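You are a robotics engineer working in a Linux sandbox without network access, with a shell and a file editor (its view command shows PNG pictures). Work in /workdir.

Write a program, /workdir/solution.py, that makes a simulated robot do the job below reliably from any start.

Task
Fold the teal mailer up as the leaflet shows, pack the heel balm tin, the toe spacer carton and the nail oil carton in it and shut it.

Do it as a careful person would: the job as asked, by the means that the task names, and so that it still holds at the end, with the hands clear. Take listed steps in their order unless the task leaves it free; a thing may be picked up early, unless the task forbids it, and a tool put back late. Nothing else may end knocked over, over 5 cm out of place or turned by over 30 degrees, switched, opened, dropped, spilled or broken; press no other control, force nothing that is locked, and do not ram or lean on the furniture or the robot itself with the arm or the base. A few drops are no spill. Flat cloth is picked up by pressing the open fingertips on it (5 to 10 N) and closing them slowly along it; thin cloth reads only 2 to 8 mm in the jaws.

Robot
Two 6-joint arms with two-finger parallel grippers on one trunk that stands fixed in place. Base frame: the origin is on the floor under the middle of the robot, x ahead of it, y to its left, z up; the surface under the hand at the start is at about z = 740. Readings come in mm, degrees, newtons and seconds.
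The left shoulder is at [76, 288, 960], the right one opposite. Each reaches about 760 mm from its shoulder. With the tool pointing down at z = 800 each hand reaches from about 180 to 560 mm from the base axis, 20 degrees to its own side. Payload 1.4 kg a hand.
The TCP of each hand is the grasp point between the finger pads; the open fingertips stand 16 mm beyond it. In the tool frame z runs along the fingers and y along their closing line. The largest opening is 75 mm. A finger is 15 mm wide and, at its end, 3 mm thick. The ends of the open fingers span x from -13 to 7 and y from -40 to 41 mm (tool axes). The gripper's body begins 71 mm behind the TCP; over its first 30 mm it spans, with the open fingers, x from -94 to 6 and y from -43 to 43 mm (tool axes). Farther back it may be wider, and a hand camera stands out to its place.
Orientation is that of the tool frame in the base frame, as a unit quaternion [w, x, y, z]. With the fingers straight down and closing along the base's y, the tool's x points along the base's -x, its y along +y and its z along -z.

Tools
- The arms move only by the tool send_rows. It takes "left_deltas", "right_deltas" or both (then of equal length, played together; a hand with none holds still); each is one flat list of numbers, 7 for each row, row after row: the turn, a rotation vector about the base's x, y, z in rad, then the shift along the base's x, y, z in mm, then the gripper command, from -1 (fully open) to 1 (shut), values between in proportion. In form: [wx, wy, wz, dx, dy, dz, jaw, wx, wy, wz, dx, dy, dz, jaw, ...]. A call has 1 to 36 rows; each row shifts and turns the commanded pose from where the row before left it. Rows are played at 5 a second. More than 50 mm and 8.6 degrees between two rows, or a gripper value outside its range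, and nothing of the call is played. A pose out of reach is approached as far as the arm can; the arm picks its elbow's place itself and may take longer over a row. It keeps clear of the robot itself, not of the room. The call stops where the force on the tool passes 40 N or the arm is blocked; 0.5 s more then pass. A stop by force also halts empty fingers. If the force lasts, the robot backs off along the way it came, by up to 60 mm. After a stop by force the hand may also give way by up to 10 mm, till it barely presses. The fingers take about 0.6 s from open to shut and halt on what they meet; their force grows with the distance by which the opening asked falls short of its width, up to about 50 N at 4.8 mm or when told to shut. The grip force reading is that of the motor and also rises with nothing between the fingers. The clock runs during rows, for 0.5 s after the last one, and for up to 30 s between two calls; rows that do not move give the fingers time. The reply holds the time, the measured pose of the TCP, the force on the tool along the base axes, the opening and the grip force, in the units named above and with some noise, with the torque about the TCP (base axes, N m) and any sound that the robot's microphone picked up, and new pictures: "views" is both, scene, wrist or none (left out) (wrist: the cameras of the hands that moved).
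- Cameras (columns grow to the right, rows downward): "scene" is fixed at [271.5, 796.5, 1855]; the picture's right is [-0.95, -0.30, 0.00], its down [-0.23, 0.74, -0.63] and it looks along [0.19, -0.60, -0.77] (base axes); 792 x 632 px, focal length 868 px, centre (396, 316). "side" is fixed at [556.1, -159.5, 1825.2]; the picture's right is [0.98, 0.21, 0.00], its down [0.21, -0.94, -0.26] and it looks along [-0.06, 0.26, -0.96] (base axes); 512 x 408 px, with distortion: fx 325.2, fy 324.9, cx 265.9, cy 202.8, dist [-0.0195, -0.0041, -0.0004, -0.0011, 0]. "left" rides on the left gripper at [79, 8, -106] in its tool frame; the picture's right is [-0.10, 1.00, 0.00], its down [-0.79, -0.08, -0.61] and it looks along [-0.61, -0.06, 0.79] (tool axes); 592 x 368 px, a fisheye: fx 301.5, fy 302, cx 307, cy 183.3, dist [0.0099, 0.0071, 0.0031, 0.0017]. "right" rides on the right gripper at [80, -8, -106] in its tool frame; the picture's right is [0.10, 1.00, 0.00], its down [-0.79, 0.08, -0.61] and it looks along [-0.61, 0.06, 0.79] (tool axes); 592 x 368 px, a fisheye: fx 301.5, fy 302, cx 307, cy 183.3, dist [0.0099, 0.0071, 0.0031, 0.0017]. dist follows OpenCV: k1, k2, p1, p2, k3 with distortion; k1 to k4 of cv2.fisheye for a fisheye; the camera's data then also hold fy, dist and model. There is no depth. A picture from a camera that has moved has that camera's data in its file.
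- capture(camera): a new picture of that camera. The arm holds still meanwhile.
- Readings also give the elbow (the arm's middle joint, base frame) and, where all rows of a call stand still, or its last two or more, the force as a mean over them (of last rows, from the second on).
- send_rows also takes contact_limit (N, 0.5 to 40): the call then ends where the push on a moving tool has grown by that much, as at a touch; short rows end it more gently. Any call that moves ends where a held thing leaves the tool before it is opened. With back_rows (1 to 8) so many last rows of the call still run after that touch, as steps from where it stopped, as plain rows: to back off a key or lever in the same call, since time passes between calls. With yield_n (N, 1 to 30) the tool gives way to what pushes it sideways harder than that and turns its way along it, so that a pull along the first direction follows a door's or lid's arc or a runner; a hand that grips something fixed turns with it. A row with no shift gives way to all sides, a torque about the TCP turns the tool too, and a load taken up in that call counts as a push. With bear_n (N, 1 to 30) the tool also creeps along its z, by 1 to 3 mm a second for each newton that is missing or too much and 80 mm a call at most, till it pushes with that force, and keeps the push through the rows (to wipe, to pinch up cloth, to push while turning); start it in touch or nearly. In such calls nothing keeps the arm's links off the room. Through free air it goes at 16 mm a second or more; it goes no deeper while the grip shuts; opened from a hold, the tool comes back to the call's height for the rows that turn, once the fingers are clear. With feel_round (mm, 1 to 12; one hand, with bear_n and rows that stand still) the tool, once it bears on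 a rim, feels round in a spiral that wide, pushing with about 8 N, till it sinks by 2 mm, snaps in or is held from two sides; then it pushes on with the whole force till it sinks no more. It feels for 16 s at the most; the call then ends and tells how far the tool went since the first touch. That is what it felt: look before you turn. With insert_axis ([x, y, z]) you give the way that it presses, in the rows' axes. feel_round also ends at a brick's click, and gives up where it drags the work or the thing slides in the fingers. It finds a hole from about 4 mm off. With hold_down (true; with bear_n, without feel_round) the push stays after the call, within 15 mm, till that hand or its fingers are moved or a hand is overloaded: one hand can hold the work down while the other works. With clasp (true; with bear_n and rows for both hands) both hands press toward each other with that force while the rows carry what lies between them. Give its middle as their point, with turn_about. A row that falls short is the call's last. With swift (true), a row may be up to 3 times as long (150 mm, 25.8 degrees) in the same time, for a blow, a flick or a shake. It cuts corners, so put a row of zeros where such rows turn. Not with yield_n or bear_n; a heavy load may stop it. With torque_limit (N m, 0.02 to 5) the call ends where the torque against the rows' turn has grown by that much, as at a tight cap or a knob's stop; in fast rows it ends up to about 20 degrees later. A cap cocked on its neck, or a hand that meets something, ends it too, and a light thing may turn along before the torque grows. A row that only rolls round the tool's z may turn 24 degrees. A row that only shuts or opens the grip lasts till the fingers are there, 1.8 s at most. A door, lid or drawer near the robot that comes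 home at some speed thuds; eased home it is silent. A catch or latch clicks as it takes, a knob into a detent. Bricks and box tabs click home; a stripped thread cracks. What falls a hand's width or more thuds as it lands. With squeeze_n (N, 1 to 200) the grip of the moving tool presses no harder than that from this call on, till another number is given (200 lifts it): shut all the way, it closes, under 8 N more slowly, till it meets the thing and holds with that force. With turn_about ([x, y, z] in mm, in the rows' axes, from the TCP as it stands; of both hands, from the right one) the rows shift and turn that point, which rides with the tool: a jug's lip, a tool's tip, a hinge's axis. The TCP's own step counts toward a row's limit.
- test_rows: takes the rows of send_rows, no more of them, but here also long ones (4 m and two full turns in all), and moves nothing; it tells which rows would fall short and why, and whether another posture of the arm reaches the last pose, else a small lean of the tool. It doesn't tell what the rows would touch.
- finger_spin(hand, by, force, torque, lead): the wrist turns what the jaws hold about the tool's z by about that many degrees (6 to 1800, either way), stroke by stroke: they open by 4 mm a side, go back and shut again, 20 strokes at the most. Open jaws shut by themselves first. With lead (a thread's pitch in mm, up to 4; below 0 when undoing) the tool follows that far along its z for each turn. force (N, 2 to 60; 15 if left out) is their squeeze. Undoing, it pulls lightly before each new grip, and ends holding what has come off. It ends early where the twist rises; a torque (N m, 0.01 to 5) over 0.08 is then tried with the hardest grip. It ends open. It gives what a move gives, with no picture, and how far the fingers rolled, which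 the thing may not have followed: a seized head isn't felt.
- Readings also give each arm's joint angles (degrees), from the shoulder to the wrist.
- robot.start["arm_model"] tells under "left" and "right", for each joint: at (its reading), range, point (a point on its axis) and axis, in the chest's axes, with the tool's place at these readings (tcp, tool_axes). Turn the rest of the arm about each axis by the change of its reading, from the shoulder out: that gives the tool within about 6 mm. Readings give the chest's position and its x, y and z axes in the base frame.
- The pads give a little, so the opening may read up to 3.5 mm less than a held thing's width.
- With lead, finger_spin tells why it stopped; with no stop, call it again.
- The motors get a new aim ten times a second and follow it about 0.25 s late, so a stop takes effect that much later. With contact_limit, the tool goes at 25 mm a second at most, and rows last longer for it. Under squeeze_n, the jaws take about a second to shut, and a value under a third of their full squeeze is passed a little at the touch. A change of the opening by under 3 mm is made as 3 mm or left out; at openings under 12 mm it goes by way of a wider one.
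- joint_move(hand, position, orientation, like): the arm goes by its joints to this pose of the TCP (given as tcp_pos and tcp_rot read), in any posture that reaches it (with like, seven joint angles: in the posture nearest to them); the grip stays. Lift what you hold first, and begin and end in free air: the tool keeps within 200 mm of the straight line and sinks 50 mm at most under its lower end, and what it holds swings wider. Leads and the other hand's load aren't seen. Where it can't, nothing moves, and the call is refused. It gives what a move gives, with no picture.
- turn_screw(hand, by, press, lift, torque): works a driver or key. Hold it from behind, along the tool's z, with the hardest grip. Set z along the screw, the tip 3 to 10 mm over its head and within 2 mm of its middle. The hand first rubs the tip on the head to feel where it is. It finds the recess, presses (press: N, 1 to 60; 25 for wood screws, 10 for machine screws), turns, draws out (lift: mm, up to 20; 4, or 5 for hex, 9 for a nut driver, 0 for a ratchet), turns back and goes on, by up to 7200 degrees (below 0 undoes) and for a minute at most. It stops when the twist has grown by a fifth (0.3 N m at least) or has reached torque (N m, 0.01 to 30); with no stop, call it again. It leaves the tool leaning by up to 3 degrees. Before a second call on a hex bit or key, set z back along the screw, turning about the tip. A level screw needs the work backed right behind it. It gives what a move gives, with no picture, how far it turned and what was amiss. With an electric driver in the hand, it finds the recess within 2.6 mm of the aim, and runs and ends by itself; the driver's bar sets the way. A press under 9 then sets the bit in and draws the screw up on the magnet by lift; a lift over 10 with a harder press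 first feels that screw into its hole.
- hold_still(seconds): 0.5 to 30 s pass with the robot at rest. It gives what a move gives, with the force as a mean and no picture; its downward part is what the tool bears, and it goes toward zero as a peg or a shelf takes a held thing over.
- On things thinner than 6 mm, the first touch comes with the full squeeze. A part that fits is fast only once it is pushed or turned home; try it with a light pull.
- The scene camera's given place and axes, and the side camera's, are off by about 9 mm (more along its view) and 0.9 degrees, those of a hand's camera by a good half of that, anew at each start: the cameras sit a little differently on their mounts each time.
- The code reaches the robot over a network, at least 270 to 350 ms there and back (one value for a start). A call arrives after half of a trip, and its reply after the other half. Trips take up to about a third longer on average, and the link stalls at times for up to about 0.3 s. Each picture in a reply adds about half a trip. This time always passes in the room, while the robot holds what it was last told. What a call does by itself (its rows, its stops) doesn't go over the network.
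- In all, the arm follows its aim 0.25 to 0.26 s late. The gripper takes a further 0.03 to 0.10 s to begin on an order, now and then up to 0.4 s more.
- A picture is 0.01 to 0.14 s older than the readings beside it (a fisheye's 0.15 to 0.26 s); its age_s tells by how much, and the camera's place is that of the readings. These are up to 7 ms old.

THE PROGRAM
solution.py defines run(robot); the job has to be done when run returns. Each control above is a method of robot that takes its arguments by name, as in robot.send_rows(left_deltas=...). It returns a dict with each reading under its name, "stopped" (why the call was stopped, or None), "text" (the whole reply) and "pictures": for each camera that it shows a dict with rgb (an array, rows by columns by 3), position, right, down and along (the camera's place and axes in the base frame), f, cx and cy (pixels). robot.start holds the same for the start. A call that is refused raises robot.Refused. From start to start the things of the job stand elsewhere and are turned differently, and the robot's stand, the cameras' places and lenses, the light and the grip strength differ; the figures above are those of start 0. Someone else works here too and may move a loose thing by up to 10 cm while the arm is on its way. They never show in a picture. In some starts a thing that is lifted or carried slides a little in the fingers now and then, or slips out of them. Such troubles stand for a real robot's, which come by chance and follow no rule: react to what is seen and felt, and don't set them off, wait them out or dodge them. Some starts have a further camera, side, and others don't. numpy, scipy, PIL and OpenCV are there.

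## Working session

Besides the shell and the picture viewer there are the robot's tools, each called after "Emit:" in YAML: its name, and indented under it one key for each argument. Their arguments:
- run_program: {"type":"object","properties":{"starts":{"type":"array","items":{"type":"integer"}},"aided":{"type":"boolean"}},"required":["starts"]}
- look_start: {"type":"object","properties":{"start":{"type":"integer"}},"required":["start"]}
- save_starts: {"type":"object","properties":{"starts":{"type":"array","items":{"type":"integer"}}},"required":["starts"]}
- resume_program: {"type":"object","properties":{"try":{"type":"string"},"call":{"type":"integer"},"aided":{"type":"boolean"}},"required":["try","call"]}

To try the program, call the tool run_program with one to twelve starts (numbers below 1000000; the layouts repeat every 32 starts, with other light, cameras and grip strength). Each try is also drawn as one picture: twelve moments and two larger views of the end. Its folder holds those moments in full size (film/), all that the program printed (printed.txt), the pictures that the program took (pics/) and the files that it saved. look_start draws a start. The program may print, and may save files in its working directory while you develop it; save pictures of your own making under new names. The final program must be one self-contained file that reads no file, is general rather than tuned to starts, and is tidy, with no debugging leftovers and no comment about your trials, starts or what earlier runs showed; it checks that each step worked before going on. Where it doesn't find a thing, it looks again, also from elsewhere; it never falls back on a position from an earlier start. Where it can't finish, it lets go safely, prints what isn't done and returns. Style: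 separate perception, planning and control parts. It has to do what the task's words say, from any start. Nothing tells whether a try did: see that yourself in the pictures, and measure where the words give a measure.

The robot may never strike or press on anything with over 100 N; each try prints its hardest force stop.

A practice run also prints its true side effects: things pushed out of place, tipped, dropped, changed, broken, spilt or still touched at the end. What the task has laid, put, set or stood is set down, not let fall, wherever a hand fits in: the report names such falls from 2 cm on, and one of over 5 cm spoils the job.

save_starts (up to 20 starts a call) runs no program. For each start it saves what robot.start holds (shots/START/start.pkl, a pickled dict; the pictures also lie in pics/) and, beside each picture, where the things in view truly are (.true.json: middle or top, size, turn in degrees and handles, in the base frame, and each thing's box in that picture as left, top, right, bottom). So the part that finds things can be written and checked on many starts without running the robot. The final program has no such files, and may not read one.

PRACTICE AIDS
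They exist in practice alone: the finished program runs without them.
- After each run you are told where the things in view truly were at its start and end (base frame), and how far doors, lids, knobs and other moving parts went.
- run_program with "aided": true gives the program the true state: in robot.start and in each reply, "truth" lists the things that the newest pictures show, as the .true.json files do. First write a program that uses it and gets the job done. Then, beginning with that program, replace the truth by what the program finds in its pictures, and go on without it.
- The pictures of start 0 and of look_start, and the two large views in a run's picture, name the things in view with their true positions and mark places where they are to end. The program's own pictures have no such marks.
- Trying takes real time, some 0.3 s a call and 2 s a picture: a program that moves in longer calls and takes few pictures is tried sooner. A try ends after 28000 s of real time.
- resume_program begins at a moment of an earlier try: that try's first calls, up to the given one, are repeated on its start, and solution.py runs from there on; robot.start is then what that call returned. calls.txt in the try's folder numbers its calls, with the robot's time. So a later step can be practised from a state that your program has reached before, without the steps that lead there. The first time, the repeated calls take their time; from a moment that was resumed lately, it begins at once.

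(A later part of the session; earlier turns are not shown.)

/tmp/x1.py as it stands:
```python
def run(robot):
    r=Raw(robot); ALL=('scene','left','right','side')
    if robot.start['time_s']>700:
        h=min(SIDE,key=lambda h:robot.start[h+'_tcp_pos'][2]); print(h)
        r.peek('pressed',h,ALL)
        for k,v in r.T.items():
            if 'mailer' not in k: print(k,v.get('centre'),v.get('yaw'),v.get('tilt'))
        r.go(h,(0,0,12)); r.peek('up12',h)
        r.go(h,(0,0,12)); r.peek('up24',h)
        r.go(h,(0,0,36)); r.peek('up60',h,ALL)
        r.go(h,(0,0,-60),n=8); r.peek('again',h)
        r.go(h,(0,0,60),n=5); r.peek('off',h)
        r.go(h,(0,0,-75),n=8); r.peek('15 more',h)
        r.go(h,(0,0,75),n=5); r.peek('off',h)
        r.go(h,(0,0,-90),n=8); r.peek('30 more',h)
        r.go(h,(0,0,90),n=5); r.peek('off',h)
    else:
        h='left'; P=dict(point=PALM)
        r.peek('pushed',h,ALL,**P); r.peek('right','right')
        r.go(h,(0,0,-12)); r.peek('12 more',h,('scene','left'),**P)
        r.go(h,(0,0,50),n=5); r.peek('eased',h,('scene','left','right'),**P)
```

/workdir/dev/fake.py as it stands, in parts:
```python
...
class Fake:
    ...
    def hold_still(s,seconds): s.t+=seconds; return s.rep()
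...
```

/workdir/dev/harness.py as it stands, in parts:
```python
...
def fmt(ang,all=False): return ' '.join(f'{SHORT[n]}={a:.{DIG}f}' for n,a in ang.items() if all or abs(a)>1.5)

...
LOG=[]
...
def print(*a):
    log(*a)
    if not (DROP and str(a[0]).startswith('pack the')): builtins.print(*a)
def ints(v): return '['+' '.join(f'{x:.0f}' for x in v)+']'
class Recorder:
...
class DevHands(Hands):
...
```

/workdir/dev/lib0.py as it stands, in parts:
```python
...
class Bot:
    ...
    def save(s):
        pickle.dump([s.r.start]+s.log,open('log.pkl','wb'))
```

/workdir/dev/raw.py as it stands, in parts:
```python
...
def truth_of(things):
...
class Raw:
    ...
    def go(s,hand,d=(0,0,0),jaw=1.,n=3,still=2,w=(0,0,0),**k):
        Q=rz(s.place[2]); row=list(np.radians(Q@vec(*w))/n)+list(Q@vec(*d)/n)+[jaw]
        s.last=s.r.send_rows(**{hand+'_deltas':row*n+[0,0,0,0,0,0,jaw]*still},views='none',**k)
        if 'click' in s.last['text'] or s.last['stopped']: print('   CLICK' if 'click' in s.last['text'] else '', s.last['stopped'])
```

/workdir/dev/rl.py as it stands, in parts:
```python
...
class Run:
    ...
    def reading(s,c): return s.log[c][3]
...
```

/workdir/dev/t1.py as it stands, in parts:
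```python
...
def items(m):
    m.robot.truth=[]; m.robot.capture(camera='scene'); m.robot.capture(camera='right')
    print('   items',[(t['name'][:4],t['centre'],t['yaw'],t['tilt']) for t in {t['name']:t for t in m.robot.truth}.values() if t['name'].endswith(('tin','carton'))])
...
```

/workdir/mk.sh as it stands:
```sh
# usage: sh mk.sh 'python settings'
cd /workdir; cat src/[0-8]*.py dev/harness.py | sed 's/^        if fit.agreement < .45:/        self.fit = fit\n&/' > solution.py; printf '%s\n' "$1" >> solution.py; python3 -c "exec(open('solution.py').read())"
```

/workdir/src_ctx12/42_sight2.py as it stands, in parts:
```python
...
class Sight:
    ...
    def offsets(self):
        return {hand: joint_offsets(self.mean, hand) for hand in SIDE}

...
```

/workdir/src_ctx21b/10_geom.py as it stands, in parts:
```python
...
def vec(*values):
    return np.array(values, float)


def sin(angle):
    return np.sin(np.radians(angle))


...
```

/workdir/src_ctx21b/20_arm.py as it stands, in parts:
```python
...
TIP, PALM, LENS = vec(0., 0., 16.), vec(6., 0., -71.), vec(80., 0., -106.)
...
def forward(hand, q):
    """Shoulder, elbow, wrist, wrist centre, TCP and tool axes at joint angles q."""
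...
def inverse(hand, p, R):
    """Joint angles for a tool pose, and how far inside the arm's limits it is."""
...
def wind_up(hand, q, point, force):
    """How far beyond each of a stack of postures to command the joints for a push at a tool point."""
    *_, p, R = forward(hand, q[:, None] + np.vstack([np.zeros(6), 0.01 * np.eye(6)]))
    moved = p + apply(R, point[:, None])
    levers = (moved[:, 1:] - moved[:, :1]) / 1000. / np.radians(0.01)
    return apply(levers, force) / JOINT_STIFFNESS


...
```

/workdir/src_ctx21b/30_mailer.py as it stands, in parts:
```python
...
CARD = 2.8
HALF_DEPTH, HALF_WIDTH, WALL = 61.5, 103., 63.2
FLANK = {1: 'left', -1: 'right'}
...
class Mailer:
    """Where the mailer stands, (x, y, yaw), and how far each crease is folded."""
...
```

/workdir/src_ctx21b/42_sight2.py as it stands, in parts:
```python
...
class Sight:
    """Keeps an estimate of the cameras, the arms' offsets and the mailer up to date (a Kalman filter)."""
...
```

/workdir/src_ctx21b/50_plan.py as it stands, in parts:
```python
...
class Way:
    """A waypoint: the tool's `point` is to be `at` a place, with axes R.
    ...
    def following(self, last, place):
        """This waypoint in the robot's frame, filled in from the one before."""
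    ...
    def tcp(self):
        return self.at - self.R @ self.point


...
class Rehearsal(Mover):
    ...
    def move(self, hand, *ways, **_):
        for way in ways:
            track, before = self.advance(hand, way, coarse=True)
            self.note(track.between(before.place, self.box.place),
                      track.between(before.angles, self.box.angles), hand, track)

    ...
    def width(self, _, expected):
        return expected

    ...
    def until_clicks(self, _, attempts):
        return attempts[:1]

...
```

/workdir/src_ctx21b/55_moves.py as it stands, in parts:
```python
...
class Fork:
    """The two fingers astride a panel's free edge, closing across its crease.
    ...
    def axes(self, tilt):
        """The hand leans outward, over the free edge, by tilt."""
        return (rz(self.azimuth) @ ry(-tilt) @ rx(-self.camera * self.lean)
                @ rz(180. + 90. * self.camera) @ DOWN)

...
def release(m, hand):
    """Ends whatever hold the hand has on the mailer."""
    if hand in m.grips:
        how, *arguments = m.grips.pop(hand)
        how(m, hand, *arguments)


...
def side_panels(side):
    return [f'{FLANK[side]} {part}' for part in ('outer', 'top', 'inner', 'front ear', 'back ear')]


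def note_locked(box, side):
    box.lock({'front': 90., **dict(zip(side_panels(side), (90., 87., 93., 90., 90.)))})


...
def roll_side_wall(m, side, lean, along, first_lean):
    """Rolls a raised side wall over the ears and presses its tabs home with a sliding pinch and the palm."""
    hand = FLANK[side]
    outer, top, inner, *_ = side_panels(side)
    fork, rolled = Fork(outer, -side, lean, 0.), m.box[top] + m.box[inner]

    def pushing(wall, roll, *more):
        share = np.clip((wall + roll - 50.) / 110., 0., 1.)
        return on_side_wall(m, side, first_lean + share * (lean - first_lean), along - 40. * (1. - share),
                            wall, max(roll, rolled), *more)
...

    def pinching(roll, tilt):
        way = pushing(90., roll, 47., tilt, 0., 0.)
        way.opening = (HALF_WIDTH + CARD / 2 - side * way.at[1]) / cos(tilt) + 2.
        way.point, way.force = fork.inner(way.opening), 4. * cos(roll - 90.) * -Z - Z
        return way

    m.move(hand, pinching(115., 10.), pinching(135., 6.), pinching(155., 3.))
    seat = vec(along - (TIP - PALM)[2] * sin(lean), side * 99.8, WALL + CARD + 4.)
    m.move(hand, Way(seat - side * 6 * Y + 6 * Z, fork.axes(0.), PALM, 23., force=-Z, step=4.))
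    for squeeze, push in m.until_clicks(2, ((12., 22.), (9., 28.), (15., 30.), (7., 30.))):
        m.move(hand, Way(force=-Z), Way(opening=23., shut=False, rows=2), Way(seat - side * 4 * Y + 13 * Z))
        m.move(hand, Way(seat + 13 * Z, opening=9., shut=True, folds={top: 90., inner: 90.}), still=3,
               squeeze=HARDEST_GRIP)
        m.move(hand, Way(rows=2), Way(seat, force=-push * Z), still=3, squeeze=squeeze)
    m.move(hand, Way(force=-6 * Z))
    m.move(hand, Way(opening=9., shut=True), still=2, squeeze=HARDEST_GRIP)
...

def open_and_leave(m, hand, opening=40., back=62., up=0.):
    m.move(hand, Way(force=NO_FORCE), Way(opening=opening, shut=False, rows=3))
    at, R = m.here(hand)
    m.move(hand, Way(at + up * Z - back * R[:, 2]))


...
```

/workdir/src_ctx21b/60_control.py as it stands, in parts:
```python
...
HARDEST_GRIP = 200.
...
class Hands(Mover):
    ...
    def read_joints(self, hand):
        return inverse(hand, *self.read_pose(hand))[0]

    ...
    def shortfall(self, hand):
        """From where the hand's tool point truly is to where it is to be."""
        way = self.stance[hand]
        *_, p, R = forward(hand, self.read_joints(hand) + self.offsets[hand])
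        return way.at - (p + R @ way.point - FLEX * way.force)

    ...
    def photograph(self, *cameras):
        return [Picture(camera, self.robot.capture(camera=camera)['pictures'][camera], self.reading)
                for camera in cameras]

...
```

```bash
cd /workdir && cat > /tmp/x2.py <<'E'
def run(robot):
    rec=Recorder(robot,232); m=DevHands(rec,Sight()); h='left'
    m.box=Mailer((395,120,0)); side=1; along=35; lean=49
    fork=Fork('left outer',-1,49,0.); seat=vec(along-87*sin(49),99.8,70.)
    w=m.stance[h]=Way(seat,fork.axes(0.),PALM,9.,True,-22*Z,{}).following(None,m.box.place); q=inverse(h,w.tcp(),w.R)[0]
    m.aim[h]=m.read_joints(h)-vec(0,.8,2.2,-6.5,-.4,0); m.offsets[h]=q-m.aim[h]; print(m.offsets[h])
    m.commanded[h]=forward(h,m.aim[h]+wind_up(h,q[None],PALM[None],w.force[None])[0])[4:]
    def peek(tag):
        m.photograph('scene','left'); pl,a,T=truth_of(rec.truth)
        print(tag,'w',m.reading[h+'_width'],m.reading[h+'_grasp_force'],'short',ints(m.shortfall(h)),ints(pl),fmt({k:v for k,v in a.items() if k in('left outer','left top','left inner')}),'clicks',m.clicks)
    for steeper,up in TRIALS:
        m.move(h, Way(force=-Z), Way(opening=23., shut=False, rows=2), Way(seat - side * 4 * Y + up * Z, Fork('left outer',-1,49-steeper,0.).axes(0.)))
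        peek('open')
        m.move(h, Way(seat + up * Z, opening=9., shut=True), still=3, squeeze=HARDEST_GRIP)
        peek(f'pinch {steeper} {up}')
        if m.width(h,9)<11: break
    m.move(h, Way(rows=2), Way(seat, fork.axes(0.), force=-22 * Z), still=3, squeeze=12.)
    peek('press')
E
sh mk.sh "$(cat /tmp/x2.py)
TRIALS=[(14,13)]*4"
```

```text
(no output)
```

Emit:
resume_program:
  try: "106_start259"
  call: 232
  aided: true

```text
start 259: the program ran to its end; ended at 570 s after 15 calls; force stops 0; side effects: parcel right side is still touched; parcel right inner is still touched; parcel left side is still touched; parcel left inner is still touched; parcel left roll is still touched; picture: runs/108_start259/film.png
truly, at the start (base frame, mm): teal mailer middle [405.0, 256.0, 741.0], turned -127.0 degrees; heel balm tin middle [262.0, -85.0, 756.0], turned -100.0 degrees; teal mailer inside top [409.0, 253.0, 743.0], turned -127.0 degrees; toe spacer carton middle [342.0, -93.0, 756.0], turned -95.0 degrees; nail oil carton middle [417.0, -100.0, 757.0], turned -90.0 degrees; teal mailer front wall middle [331.0, 311.0, 741.0], turned to 0.0 degrees (shut 90.0, open 0.0); teal mailer right front ear middle [256.0, 208.0, 741.0], turned to -0.0 degrees (shut 90.0, open 0.0); teal mailer right outer wall middle [325.0, 147.0, 741.0], turned to 0.0 degrees (shut 90.0, open 0.0); teal mailer right wall top middle [304.0, 119.0, 741.0], turned to 0.0 degrees (shut 90.0, open 0.0); teal mailer back wall middle [480.0, 200.0, 741.0], turned to -0.0 degrees (shut 90.0, open 0.0); teal mailer left front ear middle [408.0, 413.0, 741.0], turned to -0.0 degrees (shut 90.0, open 0.0); teal mailer right inner wall middle [284.0, 92.0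, 741.0], turned to 0.0 degrees (shut 90.0, open 0.0); teal mailer right back ear middle [403.0, 99.0, 741.0], turned to 0.0 degrees (shut 90.0, open 0.0); teal mailer left outer wall middle [486.0, 364.0, 741.0], turned to 0.0 degrees (shut 90.0, open 0.0); teal mailer left wall top middle [506.0, 392.0, 741.0], turned to 0.0 degrees (shut 90.0, open 0.0); teal mailer left back ear middle [555.0, 304.0, 741.0], turned to 0.0 degrees (shut 90.0, open 0.0)
truly, at the end (base frame, mm): teal mailer middle [393.0, 120.0, 741.0], turned -89.0 degrees; heel balm tin middle [262.0, -85.0, 756.0], turned -100.0 degrees; toe spacer carton middle [342.0, -93.0, 756.0], turned -95.0 degrees; nail oil carton middle [417.0, -100.0, 757.0], turned -90.0 degrees; teal mailer right outer wall middle [395.0, 17.0, 773.0], turned to 90.0 degrees (shut 90.0, open 0.0); teal mailer left outer wall middle [392.0, 224.0, 773.0], turned to 89.6 degrees (shut 90.0, open 0.0); teal mailer left inner wall middle [392.0, 217.0, 774.0], turned to 92.9 degrees (shut 90.0, open 0.0); teal mailer right wall top middle [395.0, 20.0, 805.0], turned to 86.7 degrees (shut 90.0, open 0.0); teal mailer left wall top middle [392.0, 220.0, 805.0], turned to 87.5 degrees (shut 90.0, open 0.0); teal mailer right front ear middle [360.0, 19.0, 772.0], turned to 89.6 degrees (shut 90.0, open 0.0); teal mailer left front ear middle [358.0, 220.0, 772.0], turned to 89.5 degrees (shut 90.0, open 0.0); teal mailer left lid wing middle [458.0, 236.0, 865.0], turned to 0.9 degrees (shut 90.0, open 0.0); teal mailer right lid wing middle [461.0, 5.0, 865.0], turned to 0.4 degrees (shut 90.0, open 0.0); teal mailer back wall middle [455.0, 121.0, 773.0], turned to 88.9 degrees (shut 90.0, open 0.0); teal mailer front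 wall middle [331.0, 119.0, 773.0], turned to 88.9 degrees (shut 90.0, open 0.0); order board middle [339.0, -93.0, 744.0], turned -95.0 degrees
truly, parts that move: teal mailer front wall turns from 90 (shut) to 0 (open) degrees: 0 at the start, 0 to 89 on the way, 88.9 at the end; teal mailer right front ear turns from 90 (shut) to 0 (open) degrees: -0 at the start, -0 to 89.6 on the way, 89.6 at the end; teal mailer right outer wall turns from 90 (shut) to 0 (open) degrees: 0 at the start, 0 to 90.1 on the way, 90 at the end; teal mailer right wall top turns from 90 (shut) to 0 (open) degrees: 0 at the start, 0 to 86.7 on the way, 86.7 at the end; teal mailer back wall turns from 90 (shut) to 0 (open) degrees: -0 at the start, -0 to 89.2 on the way, 88.9 at the end; teal mailer left front ear turns from 90 (shut) to 0 (open) degrees: -0 at the start, -0 to 89.6 on the way, 89.5 at the end; teal mailer right inner wall turns from 90 (shut) to 0 (open) degrees: 0 at the start, 0 to 93.8 on the way, 93.8 at the end; teal mailer right back ear turns from 90 (shut) to 0 (open) degrees: 0 at the start, 0 to 0 on the way, 0 at the end
[-0.3  1.9 -2.4  3.5  0.1 -1.7]
open w 23.2 1.0 short [-6 -1 -4] [393 120 1] LO=89 LT=94 LI=68 clicks 0
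pinch 14 13 w 16.4 41.0 short [-6 0 -4] [393 120 1] LO=90 LT=76 LI=94 clicks 0
open w 22.9 0.3 short [-2 1 -3] [393 120 1] LO=89 LT=81 LI=82 clicks 0
pinch 14 13 w 8.7 50.1 short [-2 -3 -4] [393 120 1] LO=90 LT=77 LI=104 clicks 0
press w 9.3 12.7 short [6 -2 2] [393 120 1] LO=90 LT=87 LI=93 clicks 2
```

```bash
cd /workdir && sh mk.sh "$(cat /tmp/x2.py)
TRIALS=[(0,13)]*4+[(12,8)]*3"
```

```text
(no output)
```

Emit:
resume_program:
  try: "106_start259"
  call: 232
  aided: true

```text
start 259: the program ran to its end; ended at 588 s after 33 calls; force stops 0; side effects: parcel right side is still touched; parcel right inner is still touched; parcel left side is still touched; parcel left inner is still touched; parcel left roll is still touched; picture: runs/109_start259/film.png
truly, at the start (base frame, mm): teal mailer middle [405.0, 256.0, 741.0], turned -127.0 degrees; heel balm tin middle [262.0, -85.0, 756.0], turned -100.0 degrees; teal mailer inside top [409.0, 253.0, 743.0], turned -127.0 degrees; toe spacer carton middle [342.0, -93.0, 756.0], turned -95.0 degrees; nail oil carton middle [417.0, -100.0, 757.0], turned -90.0 degrees; teal mailer front wall middle [331.0, 311.0, 741.0], turned to 0.0 degrees (shut 90.0, open 0.0); teal mailer right front ear middle [256.0, 208.0, 741.0], turned to -0.0 degrees (shut 90.0, open 0.0); teal mailer right outer wall middle [325.0, 147.0, 741.0], turned to 0.0 degrees (shut 90.0, open 0.0); teal mailer right wall top middle [304.0, 119.0, 741.0], turned to 0.0 degrees (shut 90.0, open 0.0); teal mailer back wall middle [480.0, 200.0, 741.0], turned to -0.0 degrees (shut 90.0, open 0.0); teal mailer left front ear middle [408.0, 413.0, 741.0], turned to -0.0 degrees (shut 90.0, open 0.0); teal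 mailer right inner wall middle [284.0, 92.0, 741.0], turned to 0.0 degrees (shut 90.0, open 0.0); teal mailer right back ear middle [403.0, 99.0, 741.0], turned to 0.0 degrees (shut 90.0, open 0.0); teal mailer left outer wall middle [486.0, 364.0, 741.0], turned to 0.0 degrees (shut 90.0, open 0.0); teal mailer left wall top middle [506.0, 392.0, 741.0], turned to 0.0 degrees (shut 90.0, open 0.0); teal mailer left back ear middle [555.0, 304.0, 741.0], turned to 0.0 degrees (shut 90.0, open 0.0)
truly, at the end (base frame, mm): teal mailer middle [394.0, 120.0, 742.0], turned -90.0 degrees; heel balm tin middle [262.0, -85.0, 756.0], turned -100.0 degrees; toe spacer carton middle [342.0, -93.0, 756.0], turned -95.0 degrees; nail oil carton middle [417.0, -100.0, 757.0], turned -90.0 degrees; teal mailer right outer wall middle [395.0, 17.0, 773.0], turned to 90.0 degrees (shut 90.0, open 0.0); teal mailer left outer wall middle [394.0, 223.0, 773.0], turned to 89.6 degrees (shut 90.0, open 0.0); teal mailer left inner wall middle [394.0, 217.0, 773.0], turned to 90.5 degrees (shut 90.0, open 0.0); teal mailer right wall top middle [395.0, 20.0, 805.0], turned to 86.7 degrees (shut 90.0, open 0.0); teal mailer left wall top middle [394.0, 220.0, 805.0], turned to 89.9 degrees (shut 90.0, open 0.0); teal mailer right front ear middle [360.0, 20.0, 772.0], turned to 89.6 degrees (shut 90.0, open 0.0); teal mailer left front ear middle [359.0, 220.0, 772.0], turned to 89.5 degrees (shut 90.0, open 0.0); teal mailer left lid wing middle [458.0, 236.0, 865.0], turned to 0.9 degrees (shut 90.0, open 0.0); teal mailer right lid wing middle [460.0, 5.0, 865.0], turned to 0.4 degrees (shut 90.0, open 0.0); teal mailer back wall middle [456.0, 120.0, 773.0], turned to 89.2 degrees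 (shut 90.0, open 0.0); teal mailer front wall middle [332.0, 120.0, 773.0], turned to 89.0 degrees (shut 90.0, open 0.0); order board middle [339.0, -93.0, 744.0], turned -95.0 degrees
truly, parts that move: teal mailer front wall turns from 90 (shut) to 0 (open) degrees: 0 at the start, 0 to 89 on the way, 89 at the end; teal mailer right front ear turns from 90 (shut) to 0 (open) degrees: -0 at the start, -0 to 89.8 on the way, 89.6 at the end; teal mailer right outer wall turns from 90 (shut) to 0 (open) degrees: 0 at the start, 0 to 90.3 on the way, 90 at the end; teal mailer right wall top turns from 90 (shut) to 0 (open) degrees: 0 at the start, 0 to 86.7 on the way, 86.7 at the end; teal mailer back wall turns from 90 (shut) to 0 (open) degrees: -0 at the start, -0 to 89.2 on the way, 89.2 at the end; teal mailer left front ear turns from 90 (shut) to 0 (open) degrees: -0 at the start, -0 to 89.7 on the way, 89.5 at the end; teal mailer right inner wall turns from 90 (shut) to 0 (open) degrees: 0 at the start, 0 to 93.8 on the way, 93.8 at the end; teal mailer right back ear turns from 90 (shut) to 0 (open) degrees: 0 at the start, 0 to 0 on the way, 0 at the end
[-0.3  1.9 -2.4  3.5  0.1 -1.7]
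open w 23.2 1.0 short [2 0 -1] [393 121 1] LO=89 LT=90 LI=68 clicks 0
pinch 0 13 w 15.8 48.1 short [3 -1 -1] [394 121 1] LO=89 LT=84 LI=84 clicks 0
open w 23.2 0.6 short [3 0 -2] [393 121 1] LO=88 LT=83 LI=74 clicks 0
pinch 0 13 w 14.6 42.5 short [2 -1 -2] [394 121 0] LO=89 LT=80 LI=89 clicks 0
open w 23.2 0.5 short [2 -0 -3] [394 121 0] LO=88 LT=80 LI=76 clicks 0
pinch 0 13 w 13.9 45.5 short [1 -1 -3] [394 120 0] LO=90 LT=78 LI=92 clicks 0
open w 22.9 1.0 short [2 0 -3] [394 120 0] LO=88 LT=78 LI=78 clicks 0
pinch 0 13 w 13.6 50.0 short [1 -1 -3] [394 120 0] LO=90 LT=76 LI=94 clicks 0
open w 22.9 0.5 short [-3 -1 -3] [394 121 0] LO=89 LT=84 LI=80 clicks 0
pinch 12 8 w 8.4 49.8 short [-3 -2 -2] [394 120 0] LO=90 LT=70 LI=110 clicks 0
press w 9.3 13.9 short [7 -2 3] [394 120 0] LO=90 LT=90 LI=90 clicks 2
```

```bash
cd /workdir && sh mk.sh "$(cat /tmp/x2.py)
TRIALS=[(14,8)]*3"
```

```text
(no output)
```

Emit:
resume_program:
  try: "106_start259"
  call: 232
  aided: true

```text
start 259: the program ran to its end; ended at 565 s after 9 calls; force stops 0; side effects: parcel right side is still touched; parcel right inner is still touched; parcel left side is still touched; parcel left inner is still touched; parcel left roll is still touched; picture: runs/110_start259/film.png
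truly, at the start (base frame, mm): teal mailer middle [405.0, 256.0, 741.0], turned -127.0 degrees; heel balm tin middle [262.0, -85.0, 756.0], turned -100.0 degrees; teal mailer inside top [409.0, 253.0, 743.0], turned -127.0 degrees; toe spacer carton middle [342.0, -93.0, 756.0], turned -95.0 degrees; nail oil carton middle [417.0, -100.0, 757.0], turned -90.0 degrees; teal mailer front wall middle [331.0, 311.0, 741.0], turned to 0.0 degrees (shut 90.0, open 0.0); teal mailer right front ear middle [256.0, 208.0, 741.0], turned to -0.0 degrees (shut 90.0, open 0.0); teal mailer right outer wall middle [325.0, 147.0, 741.0], turned to 0.0 degrees (shut 90.0, open 0.0); teal mailer right wall top middle [304.0, 119.0, 741.0], turned to 0.0 degrees (shut 90.0, open 0.0); teal mailer back wall middle [480.0, 200.0, 741.0], turned to -0.0 degrees (shut 90.0, open 0.0); teal mailer left front ear middle [408.0, 413.0, 741.0], turned to -0.0 degrees (shut 90.0, open 0.0); teal mailer right inner wall middle [284.0, 92.0, 741.0], turned to 0.0 degrees (shut 90.0, open 0.0); teal mailer right back ear middle [403.0, 99.0, 741.0], turned to 0.0 degrees (shut 90.0, open 0.0); teal mailer left outer wall middle [486.0, 364.0, 741.0], turned to 0.0 degrees (shut 90.0, open 0.0); teal mailer left wall top middle [506.0, 392.0, 741.0], turned to 0.0 degrees (shut 90.0, open 0.0); teal mailer left back ear middle [555.0, 304.0, 741.0], turned to 0.0 degrees (shut 90.0, open 0.0)
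truly, at the end (base frame, mm): teal mailer middle [394.0, 120.0, 741.0], turned -89.0 degrees; heel balm tin middle [262.0, -85.0, 756.0], turned -100.0 degrees; toe spacer carton middle [342.0, -93.0, 756.0], turned -95.0 degrees; nail oil carton middle [417.0, -100.0, 757.0], turned -90.0 degrees; teal mailer right outer wall middle [395.0, 17.0, 773.0], turned to 90.0 degrees (shut 90.0, open 0.0); teal mailer left inner wall middle [392.0, 217.0, 775.0], turned to 100.0 degrees (shut 90.0, open 0.0); teal mailer left outer wall middle [392.0, 224.0, 773.0], turned to 89.8 degrees (shut 90.0, open 0.0); teal mailer right wall top middle [395.0, 21.0, 805.0], turned to 86.7 degrees (shut 90.0, open 0.0); teal mailer left wall top middle [392.0, 220.0, 805.0], turned to 80.3 degrees (shut 90.0, open 0.0); teal mailer right front ear middle [360.0, 20.0, 772.0], turned to 89.6 degrees (shut 90.0, open 0.0); teal mailer left front ear middle [358.0, 220.0, 772.0], turned to 89.6 degrees (shut 90.0, open 0.0); teal mailer left lid wing middle [459.0, 236.0, 865.0], turned to 0.9 degrees (shut 90.0, open 0.0); teal mailer back wall middle [456.0, 121.0, 773.0], turned to 88.8 degrees (shut 90.0, open 0.0); teal mailer right lid wing middle [462.0, 6.0, 865.0], turned to 0.4 degrees (shut 90.0, open 0.0); teal mailer front wall middle [331.0, 120.0, 773.0], turned to 88.7 degrees (shut 90.0, open 0.0); order board middle [339.0, -93.0, 744.0], turned -95.0 degrees
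truly, parts that move: teal mailer front wall turns from 90 (shut) to 0 (open) degrees: 0 at the start, 0 to 89 on the way, 88.7 at the end; teal mailer right front ear turns from 90 (shut) to 0 (open) degrees: -0 at the start, -0 to 89.6 on the way, 89.6 at the end; teal mailer right outer wall turns from 90 (shut) to 0 (open) degrees: 0 at the start, 0 to 90 on the way, 90 at the end; teal mailer right wall top turns from 90 (shut) to 0 (open) degrees: 0 at the start, 0 to 86.7 on the way, 86.7 at the end; teal mailer back wall turns from 90 (shut) to 0 (open) degrees: -0 at the start, -0 to 89.2 on the way, 88.8 at the end; teal mailer left front ear turns from 90 (shut) to 0 (open) degrees: -0 at the start, -0 to 89.6 on the way, 89.6 at the end; teal mailer right inner wall turns from 90 (shut) to 0 (open) degrees: 0 at the start, 0 to 93.8 on the way, 93.8 at the end; teal mailer right back ear turns from 90 (shut) to 0 (open) degrees: 0 at the start, 0 to 0 on the way, 0 at the end
[-0.3  1.9 -2.4  3.5  0.1 -1.7]
open w 23.2 1.8 short [-9 0 -6] [394 121 0] LO=89 LT=94 LI=69 clicks 0
pinch 14 8 w 8.7 49.8 short [-8 -2 -6] [394 120 1] LO=90 LT=76 LI=104 clicks 0
press w 9.3 12.6 short [3 -2 2] [394 120 1] LO=90 LT=80 LI=100 clicks 2
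```

```bash
cd /workdir && python3 - <<'E'
p='src/55_moves.py'; s=open(p).read()
a=s.index("    seat = vec(along - (TIP - PALM)[2]"); b=s.index("def open_and_leave")
s=s[:a]+'''    press_tabs_home(m, side, lean, along)


def press_tabs_home(m, side, lean, along):
    """Pinches a rolled side wall shut, reaching deeper if its tabs stick on the base, and presses it with the palm."""
    hand = FLANK[side]
    outer, top, inner, *_ = side_panels(side)
    seat = vec(along - (TIP - PALM)[2] * sin(lean), side * 99.8, WALL + CARD + 4.)

    def axes(steeper=0.):
        return Fork(outer, -side, lean - steeper, 0.).axes(0.)

    m.move(hand, Way(seat - side * 6 * Y + 6 * Z, axes(), PALM, 23., force=-Z, step=4.))
    for squeeze, push in m.until_clicks(2, ((12., 22.), (9., 28.), (15., 30.), (7., 30.))):
        for steeper, above in ((0., 13.), (12., 8.), (14., 8.), (14., 5.)):
            m.move(hand, Way(force=-Z), Way(opening=23., shut=False, rows=2),
                   Way(seat - side * 4 * Y + above * Z, axes(steeper)))
            m.move(hand, Way(seat + above * Z, opening=9., shut=True, folds={top: 90., inner: 90.}), still=3,
                   squeeze=HARDEST_GRIP)
            if m.width(hand, 9.) < 11.:
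                break
        m.move(hand, Way(rows=2), Way(seat, axes(), force=-push * Z), still=3, squeeze=squeeze)
    m.move(hand, Way(force=-6 * Z))
    m.move(hand, Way(opening=9., shut=True), still=2, squeeze=HARDEST_GRIP)
    note_locked(m.box, side)
    m.grips[hand] = open_and_leave, 30., 65., 40.


'''+s[b:]
s=s.replace('''"""Rolls a raised side wall over the ears and presses its tabs home with a sliding pinch and the palm."""''','''"""Rolls a raised side wall over the ears and locks it."""''')
open(p,'w').write(s)
s=open('/tmp/x2.py').read()
s=s[:s.index("    for steeper,up in TRIALS")]+'''    m.move(h, Way(force=-Z), Way(opening=23., shut=False, rows=2))
    press_tabs_home(m,1,49,35); peek('pressed')
    release(m,h); peek('left'); print('\\n'.join(LOG[:-2]))
'''
open('/tmp/x3.py','w').write(s)
E
sh mk.sh "$(cat /tmp/x3.py)"
```

```text
(no output)
```

Emit:
resume_program:
  try: "106_start259"
  call: 232
  aided: true

```text
start 259: the program ran to its end; ended at 577 s after 15 calls; force stops 0; side effects: parcel right side is still touched; parcel right inner is still touched; picture: runs/111_start259/film.png
truly, at the start (base frame, mm): teal mailer middle [405.0, 256.0, 741.0], turned -127.0 degrees; heel balm tin middle [262.0, -85.0, 756.0], turned -100.0 degrees; teal mailer inside top [409.0, 253.0, 743.0], turned -127.0 degrees; toe spacer carton middle [342.0, -93.0, 756.0], turned -95.0 degrees; nail oil carton middle [417.0, -100.0, 757.0], turned -90.0 degrees; teal mailer front wall middle [331.0, 311.0, 741.0], turned to 0.0 degrees (shut 90.0, open 0.0); teal mailer right front ear middle [256.0, 208.0, 741.0], turned to -0.0 degrees (shut 90.0, open 0.0); teal mailer right outer wall middle [325.0, 147.0, 741.0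], turned to 0.0 degrees (shut 90.0, open 0.0); teal mailer right wall top middle [304.0, 119.0, 741.0], turned to 0.0 degrees (shut 90.0, open 0.0); teal mailer back wall middle [480.0, 200.0, 741.0], turned to -0.0 degrees (shut 90.0, open 0.0); teal mailer left front ear middle [408.0, 413.0, 741.0], turned to -0.0 degrees (shut 90.0, open 0.0); teal mailer right inner wall middle [284.0, 92.0, 741.0], turned to 0.0 degrees (shut 90.0, open 0.0); teal mailer right back ear middle [403.0, 99.0, 741.0], turned to 0.0 degrees (shut 90.0, open 0.0); teal mailer left outer wall middle [486.0, 364.0, 741.0], turned to 0.0 degrees (shut 90.0, open 0.0); teal mailer left wall top middle [506.0, 392.0, 741.0], turned to 0.0 degrees (shut 90.0, open 0.0); teal mailer left back ear middle [555.0, 304.0, 741.0], turned to 0.0 degrees (shut 90.0, open 0.0)
truly, at the end (base frame, mm): teal mailer middle [393.0, 120.0, 741.0], turned -89.0 degrees; heel balm tin middle [262.0, -85.0, 756.0], turned -100.0 degrees; toe spacer carton middle [342.0, -93.0, 756.0], turned -95.0 degrees; nail oil carton middle [417.0, -100.0, 757.0], turned -90.0 degrees; teal mailer right outer wall middle [395.0, 17.0, 773.0], turned to 90.0 degrees (shut 90.0, open 0.0); teal mailer right inner wall middle [395.0, 23.0, 774.0], turned to 93.7 degrees (shut 90.0, open 0.0); teal mailer right wall top middle [395.0, 20.0, 805.0], turned to 86.8 degrees (shut 90.0, open 0.0); teal mailer left wall top middle [392.0, 220.0, 805.0], turned to 85.6 degrees (shut 90.0, open 0.0); teal mailer right front ear middle [360.0, 20.0, 772.0], turned to 89.6 degrees (shut 90.0, open 0.0); teal mailer left front ear middle [358.0, 220.0, 772.0], turned to 89.5 degrees (shut 90.0, open 0.0); teal mailer left inner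 wall middle [392.0, 217.0, 774.0], turned to 93.7 degrees (shut 90.0, open 0.0); teal mailer left outer wall middle [392.0, 224.0, 773.0], turned to 89.6 degrees (shut 90.0, open 0.0); teal mailer left lid wing middle [457.0, 236.0, 865.0], turned to 0.9 degrees (shut 90.0, open 0.0); teal mailer right lid wing middle [460.0, 5.0, 865.0], turned to 0.4 degrees (shut 90.0, open 0.0); teal mailer back wall middle [455.0, 121.0, 773.0], turned to 89.2 degrees (shut 90.0, open 0.0); teal mailer front wall middle [332.0, 119.0, 773.0], turned to 89.1 degrees (shut 90.0, open 0.0)
truly, parts that move: teal mailer front wall turns from 90 (shut) to 0 (open) degrees: 0 at the start, 0 to 89.1 on the way, 89.1 at the end; teal mailer right front ear turns from 90 (shut) to 0 (open) degrees: -0 at the start, -0 to 89.8 on the way, 89.6 at the end; teal mailer right outer wall turns from 90 (shut) to 0 (open) degrees: 0 at the start, 0 to 90.3 on the way, 90 at the end; teal mailer right wall top turns from 90 (shut) to 0 (open) degrees: 0 at the start, 0 to 86.8 on the way, 86.8 at the end; teal mailer back wall turns from 90 (shut) to 0 (open) degrees: -0 at the start, -0 to 89.2 on the way, 89.2 at the end; teal mailer left front ear turns from 90 (shut) to 0 (open) degrees: -0 at the start, -0 to 89.6 on the way, 89.5 at the end; teal mailer right inner wall turns from 90 (shut) to 0 (open) degrees: 0 at the start, 0 to 93.7 on the way, 93.7 at the end; teal mailer right back ear turns from 90 (shut) to 0 (open) degrees: 0 at the start, 0 to 0 on the way, 0 at the end
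[-0.3  1.9 -2.4  3.5  0.1 -1.7]
pressed w 8.7 49.5 short [3 -2 4] [394 120 1] LO=90 LT=86 LI=95 clicks 0
left w 30.4 0.0 short [5 -3 1] [393 120 1] LO=90 LT=86 LI=94 clicks 0
[-0.3  1.9 -2.4  3.5  0.1 -1.7]
      ~233 move l at [-31 100 70] short [-1 1 -3] w 23.2
      ~234 move l at [-31 94 76] short [1 -1 1] w 23.2
      ~235 move l at [-31 96 83] short [2 -1 1] w 23.2
      ~236 move l at [-31 100 83] short [3 -1 0] w 16.1
      ~237 move l at [-31 96 78] short [-4 -0 -3] w 23.2
      ~238 move l at [-31 100 78] short [-4 -3 -3] w 8.7
   TEXT 239 ['heard: click, click']
      ~239 move l at [-31 100 70] short [5 -2 2] w 9.3
      ~240 move l at [-31 100 70] short [3 -2 4] w 9.3
      ~241 move l at [-31 100 70] short [3 -2 4] w 8.7
pressed w 8.7 49.5 short [3 -2 4] [394 120 1] LO=90 LT=86 LI=95 clicks 0
      ~244 move l at [-31 100 70] short [5 -2 4] w 30.4
```

```bash
cd /workdir && cat src/10_geom.py src/20_arm.py src/30_mailer.py dev/raw.py /tmp/x1.py > solution.py; python3 solution.py
```

```text
(no output)
```

Emit:
resume_program:
  try: "106_start254"
  call: 365
  aided: true

```text
start 254: the program ran to its end; ended at 863 s after 25 calls; force stops 0; side effects: none; picture: runs/112_start254/film.png
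truly, at the start (base frame, mm): teal mailer middle [438.0, 176.0, 741.0], turned -108.0 degrees; heel balm tin middle [495.0, -271.0, 756.0], turned 81.0 degrees; teal mailer inside top [442.0, 175.0, 743.0], turned -108.0 degrees; toe spacer carton middle [415.0, -266.0, 756.0], turned 87.0 degrees; nail oil carton middle [340.0, -261.0, 757.0], turned 92.0 degrees; order board middle [418.0, -266.0, 744.0], turned 86.0 degrees; teal mailer right front ear middle [312.0, 82.0, 741.0], turned to -0.0 degrees (shut 90.0, open 0.0); teal mailer front wall middle [349.0, 204.0, 741.0], turned to 0.0 degrees (shut 90.0, open 0.0); teal mailer right outer wall middle [397.0, 48.0, 741.0], turned to 0.0 degrees (shut 90.0, open 0.0); teal mailer right wall top middle [387.0, 14.0, 741.0], turned to 0.0 degrees (shut 90.0, open 0.0); teal mailer right inner wall middle [376.0, -18.0, 741.0], turned to 0.0 degrees (shut 90.0, open 0.0); teal mailer right back ear middle [487.0, 27.0, 741.0], turned to 0.0 degrees (shut 90.0, open 0.0); teal mailer back wall middle [527.0, 148.0, 741.0], turned to -0.0 degrees (shut 90.0, open 0.0); teal mailer left front ear middle [389.0, 325.0, 741.0], turned to -0.0 degrees (shut 90.0, open 0.0); teal mailer left outer wall middle [478.0, 305.0, 741.0], turned to 0.0 degrees (shut 90.0, open 0.0); teal mailer right lid wing middle [580.0, 10.0, 741.0], turned to 0.0 degrees (shut 90.0, open 0.0)
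truly, at the end (base frame, mm): teal mailer tuck flap middle [323.0, 81.0, 774.0], turned to 89.1 degrees (shut 90.0, open 0.0); teal mailer front wall middle [320.0, 80.0, 773.0], turned to 89.4 degrees (shut 90.0, open 0.0); teal mailer lid middle [382.0, 88.0, 803.0], turned to 90.5 degrees (shut 90.0, open 0.0); teal mailer right wall top middle [394.0, -11.0, 805.0], turned to 85.8 degrees (shut 90.0, open 0.0); teal mailer right lid wing middle [393.0, -3.0, 780.0], turned to 90.1 degrees (shut 90.0, open 0.0); teal mailer right inner wall middle [394.0, -8.0, 774.0], turned to 93.6 degrees (shut 90.0, open 0.0); teal mailer right outer wall middle [395.0, -15.0, 773.0], turned to 89.6 degrees (shut 90.0, open 0.0); teal mailer back wall middle [442.0, 96.0, 773.0], turned to 90.9 degrees (shut 90.0, open 0.0); teal mailer left lid wing middle [370.0, 179.0, 780.0], turned to 91.0 degrees (shut 90.0, open 0.0); teal mailer left wall top middle [369.0, 187.0, 805.0], turned to 84.9 degrees (shut 90.0, open 0.0); teal mailer left inner wall middle [369.0, 184.0, 774.0], turned to 94.5 degrees (shut 90.0, open 0.0); teal mailer left outer wall middle [369.0, 191.0, 773.0], turned to 89.6 degrees (shut 90.0, open 0.0); order board middle [418.0, -266.0, 744.0], turned 86.0 degrees
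truly, parts that move: teal mailer right front ear turns from 90 (shut) to 0 (open) degrees: -0 at the start, -13.9 to 168.1 on the way, 89.5 at the end; teal mailer front wall turns from 90 (shut) to 0 (open) degrees: 0 at the start, 0 to 144.6 on the way, 89.4 at the end; teal mailer right outer wall turns from 90 (shut) to 0 (open) degrees: 0 at the start, 0 to 90.4 on the way, 89.6 at the end; teal mailer right wall top turns from 90 (shut) to 0 (open) degrees: 0 at the start, 0 to 94.7 on the way, 85.8 at the end; teal mailer right inner wall turns from 90 (shut) to 0 (open) degrees: 0 at the start, 0 to 109.6 on the way, 93.6 at the end; teal mailer right back ear turns from 90 (shut) to 0 (open) degrees: 0 at the start, -57.6 to 156.5 on the way, 89.5 at the end; teal mailer back wall turns from 90 (shut) to 0 (open) degrees: -0 at the start, -0 to 157.5 on the way, 90.9 at the end; teal mailer left front ear turns from 90 (shut) to 0 (open) degrees: -0 at the start, -13.9 to 166.5 on the way, 89.5 at the end
right
pressed box [383.  89.   7.] 741.0 0 fr=89.3 ba=90.8 li=91.4 LFE=89.5 LO=89.6 LT=84.9 LI=94.5 LW=91.0 RFE=89.5 RO=89.6 RT=85.8 RI=93.6 RW=90.1 tu=88.1 | pt [-42.2  20.1  65.9] z [ 20.4   6.7 -97.7] y [-2.7 99.8  6.3] F [ 1.6  2.7 19.2] w 0.0
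heel balm tin [383.0, 146.0, 752.0] 81.0 0
toe spacer carton [396.0, 29.0, 751.0] 7.0 0
nail oil carton [394.0, 82.0, 752.0] 10.0 0
order board [418.0, -266.0, 744.0] 86.0 0
up12 box [383.  89.   7.] 0 None fr=89.3 ba=90.8 li=91.4 LO=89.6 LT=84.9 LI=94.5 LW=91.0 RO=89.6 RT=85.8 RI=93.6 RW=90.1 tu=88.1 | pt [-42.   19.8  66.6] z [ 20.4   6.7 -97.7] y [-2.7 99.8  6.3] F [ 0.9  2.6 14.5] w 0.0
up24 box [383.  89.   7.] 0 None fr=89.3 ba=90.8 li=91.4 LO=89.6 LT=84.9 LI=94.5 LW=91.0 RO=89.6 RT=85.8 RI=93.6 RW=90.1 tu=88.2 | pt [-42.6  19.3  67.5] z [ 20.2   6.7 -97.7] y [-2.7 99.8  6.3] F [-0.6  0.2 10. ] w 0.0
up60 box [383.  89.   7.] 0 None fr=89.3 ba=90.9 li=90.7 LO=89.6 LT=84.9 LI=94.5 LW=91.0 RO=89.6 RT=85.8 RI=93.6 RW=90.1 tu=88.9 | pt [-58.8  -4.   71.6] z [ 14.2  -2.7 -98.9] y [-2.4 99.9 -3.1] F [-2.7 -2.7  0.1] w 0.0
again box [383.  89.   7.] 0 None fr=89.4 ba=90.9 li=91.3 LO=89.6 LT=84.9 LI=94.5 LW=91.0 RO=89.6 RT=85.8 RI=93.6 RW=90.1 tu=88.3 | pt [-57.4  -2.   63.1] z [ 15.1  -1.7 -98.8] y [-2.7 99.9 -2.1] F [ 0.1  1.  20.6] w 0.0
off box [383.  89.   7.] 0 None fr=89.4 ba=90.9 li=90.4 LO=89.6 LT=84.9 LI=94.5 LW=91.0 RO=89.6 RT=85.8 RI=93.6 RW=90.1 tu=89.2 | pt [-57.6  -2.7  75.1] z [ 14.7  -2.1 -98.9] y [-2.9 99.9 -2.5] F [-4.  -4.4  0.1] w 0.0
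15 more box [383.  89.   7.] 0 None fr=89.4 ba=90.9 li=91.3 LO=89.6 LT=84.9 LI=94.5 LW=91.0 RO=89.6 RT=85.8 RI=93.6 RW=90.1 tu=88.3 | pt [-56.8  -1.1  61.8] z [ 15.3  -1.3 -98.8] y [-3.1 99.9 -1.8] F [ 0.1 -0.4 25.2] w 0.0
off box [383.  89.   7.] 0 None fr=89.4 ba=90.9 li=90.4 LO=89.6 LT=84.9 LI=94.5 LW=91.0 RO=89.6 RT=85.8 RI=93.6 RW=90.1 tu=89.2 | pt [-58.6  -3.8  72.1] z [ 14.1  -2.4 -99. ] y [-3.  99.9 -2.9] F [-3.5 -3.8 -0.1] w 0.0
30 more box [383.  89.   7.] 0 None fr=89.4 ba=90.9 li=91.4 LO=89.6 LT=84.9 LI=94.5 LW=91.0 RO=89.6 RT=85.8 RI=93.6 RW=90.1 tu=88.2 | pt [-58.   -2.   60.5] z [ 14.7  -1.4 -98.9] y [-3.3 99.9 -2. ] F [-1.  -0.8 29.7] w 0.0
off box [383.  89.   7.] 0 None fr=89.4 ba=90.9 li=90.5 LO=89.6 LT=84.9 LI=94.5 LW=91.0 RO=89.6 RT=85.8 RI=93.6 RW=90.1 tu=89.1 | pt [-59.5  -4.8  72.6] z [ 13.9  -2.4 -99. ] y [-3.  99.9 -2.9] F [-3.6 -3.5  0.3] w 0.0
```

```bash
cd /workdir && cat > /tmp/x4.py <<'E'
def run(robot):
    r=Raw(robot); h='right'; r.place=vec(383,89,7)
    r.go(h,(0,0,110),n=9,still=0); r.peek('off',h)
    for s in (1,2,4,8,15): r.last=robot.hold_still(seconds=s); r.peek(f'{r.last["time_s"]}',h)
E
cat src/10_geom.py src/20_arm.py src/30_mailer.py dev/raw.py /tmp/x4.py > solution.py; python3 solution.py
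```

```text
(no output)
```

Emit:
resume_program:
  try: "106_start254"
  call: 365
  aided: true

```text
start 254: the program ran to its end; ended at 873 s after 12 calls; force stops 0; side effects: none; picture: runs/113_start254/film.png
truly, at the start (base frame, mm): teal mailer middle [438.0, 176.0, 741.0], turned -108.0 degrees; heel balm tin middle [495.0, -271.0, 756.0], turned 81.0 degrees; teal mailer inside top [442.0, 175.0, 743.0], turned -108.0 degrees; toe spacer carton middle [415.0, -266.0, 756.0], turned 87.0 degrees; nail oil carton middle [340.0, -261.0, 757.0], turned 92.0 degrees; order board middle [418.0, -266.0, 744.0], turned 86.0 degrees; teal mailer right front ear middle [312.0, 82.0, 741.0], turned to -0.0 degrees (shut 90.0, open 0.0); teal mailer front wall middle [349.0, 204.0, 741.0], turned to 0.0 degrees (shut 90.0, open 0.0); teal mailer right outer wall middle [397.0, 48.0, 741.0], turned to 0.0 degrees (shut 90.0, open 0.0); teal mailer right wall top middle [387.0, 14.0, 741.0], turned to 0.0 degrees (shut 90.0, open 0.0); teal mailer right inner wall middle [376.0, -18.0, 741.0], turned to 0.0 degrees (shut 90.0, open 0.0); teal mailer right back ear middle [487.0, 27.0, 741.0], turned to 0.0 degrees (shut 90.0, open 0.0); teal mailer back wall middle [527.0, 148.0, 741.0], turned to -0.0 degrees (shut 90.0, open 0.0); teal mailer left front ear middle [389.0, 325.0, 741.0], turned to -0.0 degrees (shut 90.0, open 0.0); teal mailer left outer wall middle [478.0, 305.0, 741.0], turned to 0.0 degrees (shut 90.0, open 0.0); teal mailer right lid wing middle [580.0, 10.0, 741.0], turned to 0.0 degrees (shut 90.0, open 0.0)
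truly, at the end (base frame, mm): teal mailer middle [381.0, 87.0, 741.0], turned -82.0 degrees; teal mailer lid middle [382.0, 87.0, 803.0], turned to 90.2 degrees (shut 90.0, open 0.0); teal mailer tuck flap middle [323.0, 79.0, 774.0], turned to 89.5 degrees (shut 90.0, open 0.0); teal mailer front wall middle [320.0, 78.0, 773.0], turned to 89.3 degrees (shut 90.0, open 0.0); teal mailer right wall top middle [395.0, -12.0, 805.0], turned to 85.8 degrees (shut 90.0, open 0.0); teal mailer right lid wing middle [394.0, -4.0, 780.0], turned to 90.1 degrees (shut 90.0, open 0.0); teal mailer right inner wall middle [394.0, -9.0, 774.0], turned to 93.6 degrees (shut 90.0, open 0.0); teal mailer right outer wall middle [395.0, -16.0, 773.0], turned to 89.6 degrees (shut 90.0, open 0.0); teal mailer left wall top middle [368.0, 186.0, 805.0], turned to 84.9 degrees (shut 90.0, open 0.0); teal mailer back wall middle [442.0, 95.0, 773.0], turned to 91.0 degrees (shut 90.0, open 0.0); teal mailer left lid wing middle [369.0, 178.0, 780.0], turned to 91.0 degrees (shut 90.0, open 0.0); teal mailer left inner wall middle [368.0, 182.0, 774.0], turned to 94.5 degrees (shut 90.0, open 0.0); teal mailer left outer wall middle [367.0, 189.0, 773.0], turned to 89.6 degrees (shut 90.0, open 0.0); order board middle [418.0, -266.0, 744.0], turned 86.0 degrees
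truly, parts that move: teal mailer right front ear turns from 90 (shut) to 0 (open) degrees: -0 at the start, -0 to -0 on the way, -0 at the end; teal mailer front wall turns from 90 (shut) to 0 (open) degrees: 0 at the start, 0 to 89.3 on the way, 89.3 at the end; teal mailer right outer wall turns from 90 (shut) to 0 (open) degrees: 0 at the start, 0 to 89.6 on the way, 89.6 at the end; teal mailer right wall top turns from 90 (shut) to 0 (open) degrees: 0 at the start, 0 to 85.8 on the way, 85.8 at the end; teal mailer right inner wall turns from 90 (shut) to 0 (open) degrees: 0 at the start, 0 to 93.6 on the way, 93.6 at the end; teal mailer right back ear turns from 90 (shut) to 0 (open) degrees: 0 at the start, 0 to 0 on the way, 0 at the end; teal mailer back wall turns from 90 (shut) to 0 (open) degrees: -0 at the start, -0 to 91 on the way, 91 at the end; teal mailer left front ear turns from 90 (shut) to 0 (open) degrees: -0 at the start, -0 to -0 on the way, -0 at the end
off box [381.  87.   8.] 741.0 0 fr=89.3 ba=91.0 li=90.2 LO=89.6 LT=84.9 LI=94.5 LW=91.0 RO=89.6 RT=85.8 RI=93.6 RW=90.1 tu=89.5 | pt [-59.1  -2.8 111.1] z [ 12.5  -4.8 -99.1] y [-0.8 99.9 -4.9] F [-0.2  0.3 -2.1] w 0.0
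838.3 box [381.  87.   8.] 741.0 0 fr=89.3 ba=91.0 li=90.2 LO=89.6 LT=84.9 LI=94.5 LW=91.0 RO=89.6 RT=85.8 RI=93.6 RW=90.1 tu=89.5 | pt [-58.7  -3.2 110.8] z [ 12.5  -4.8 -99.1] y [-0.8 99.9 -4.9] F [-0.4 -0.1 -1.5] w 0.0
841.7 box [381.  87.   8.] 741.0 0 fr=89.3 ba=91.0 li=90.2 LO=89.6 LT=84.9 LI=94.5 LW=91.0 RO=89.6 RT=85.8 RI=93.6 RW=90.1 tu=89.5 | pt [-58.7  -3.2 110.8] z [ 12.5  -4.8 -99.1] y [-0.8 99.9 -4.9] F [ 0.   0.  -1.7] w 0.0
847.0 box [381.  87.   8.] 741.0 0 fr=89.3 ba=91.0 li=90.2 LO=89.6 LT=84.9 LI=94.5 LW=91.0 RO=89.6 RT=85.8 RI=93.6 RW=90.1 tu=89.5 | pt [-58.7  -3.2 110.8] z [ 12.5  -4.8 -99.1] y [-0.8 99.9 -4.9] F [-0.1  0.  -1.1] w 0.0
856.4 box [381.  87.   8.] 741.0 0 fr=89.3 ba=91.0 li=90.2 LO=89.6 LT=84.9 LI=94.5 LW=91.0 RO=89.6 RT=85.8 RI=93.6 RW=90.1 tu=89.5 | pt [-58.7  -3.2 110.8] z [ 12.5  -4.8 -99.1] y [-0.8 99.9 -4.9] F [-0.8 -1.5 -0.6] w 0.0
872.8 box [381.  87.   8.] 741.0 0 fr=89.3 ba=91.0 li=90.2 LO=89.6 LT=84.9 LI=94.5 LW=91.0 RO=89.6 RT=85.8 RI=93.6 RW=90.1 tu=89.5 | pt [-58.7  -3.2 110.8] z [ 12.5  -4.8 -99.1] y [-0.8 99.9 -4.9] F [-0.8 -0.6 -1.9] w 0.0
```

```bash
cd /workdir && ls runs/106_start254/pics | grep png | tail -12; ls runs/106_start254/film; ls runs/113_start254/pics | grep png; python3 - <<'E'
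from PIL import Image
import glob
fs=sorted(glob.glob('runs/106_start254/pics/*.png'))
R=[f for f in fs if 'right' in f][-3:]; S=[f for f in fs if 'scene' in f][-3:]+sorted(glob.glob('runs/113_start254/pics/*scene.png'))[-1:]
print(R,S)
W=Image.new('RGB',(1776,900))
for i,f in enumerate(R): W.paste(Image.open(f),(592*i,0))
for i,f in enumerate(S): W.paste(Image.open(f).crop((340,220,488,397)).resize((444,531),Image.LANCZOS),(444*i,368))
W.save('/tmp/a.png')
E
```

```text
373_scene.png
374_left.png
386_scene.png
387_left.png
388_right.png
391_scene.png
392_right.png
395_scene.png
396_right.png
398_scene.png
399_left.png
400_right.png
00_0s.png
01_87s.png
02_149s.png
03_293s.png
04_380s.png
05_491s.png
06_576s.png
07_668s.png
08_706s.png
09_774s.png
10_819s.png
11_845s.png
419_scene.png
421_scene.png
423_scene.png
425_scene.png
427_scene.png
429_scene.png
['runs/106_start254/pics/392_right.png', 'runs/106_start254/pics/396_right.png', 'runs/106_start254/pics/400_right.png'] ['runs/106_start254/pics/391_scene.png', 'runs/106_start254/pics/395_scene.png', 'runs/106_start254/pics/398_scene.png', 'runs/113_start254/pics/429_scene.png']
```

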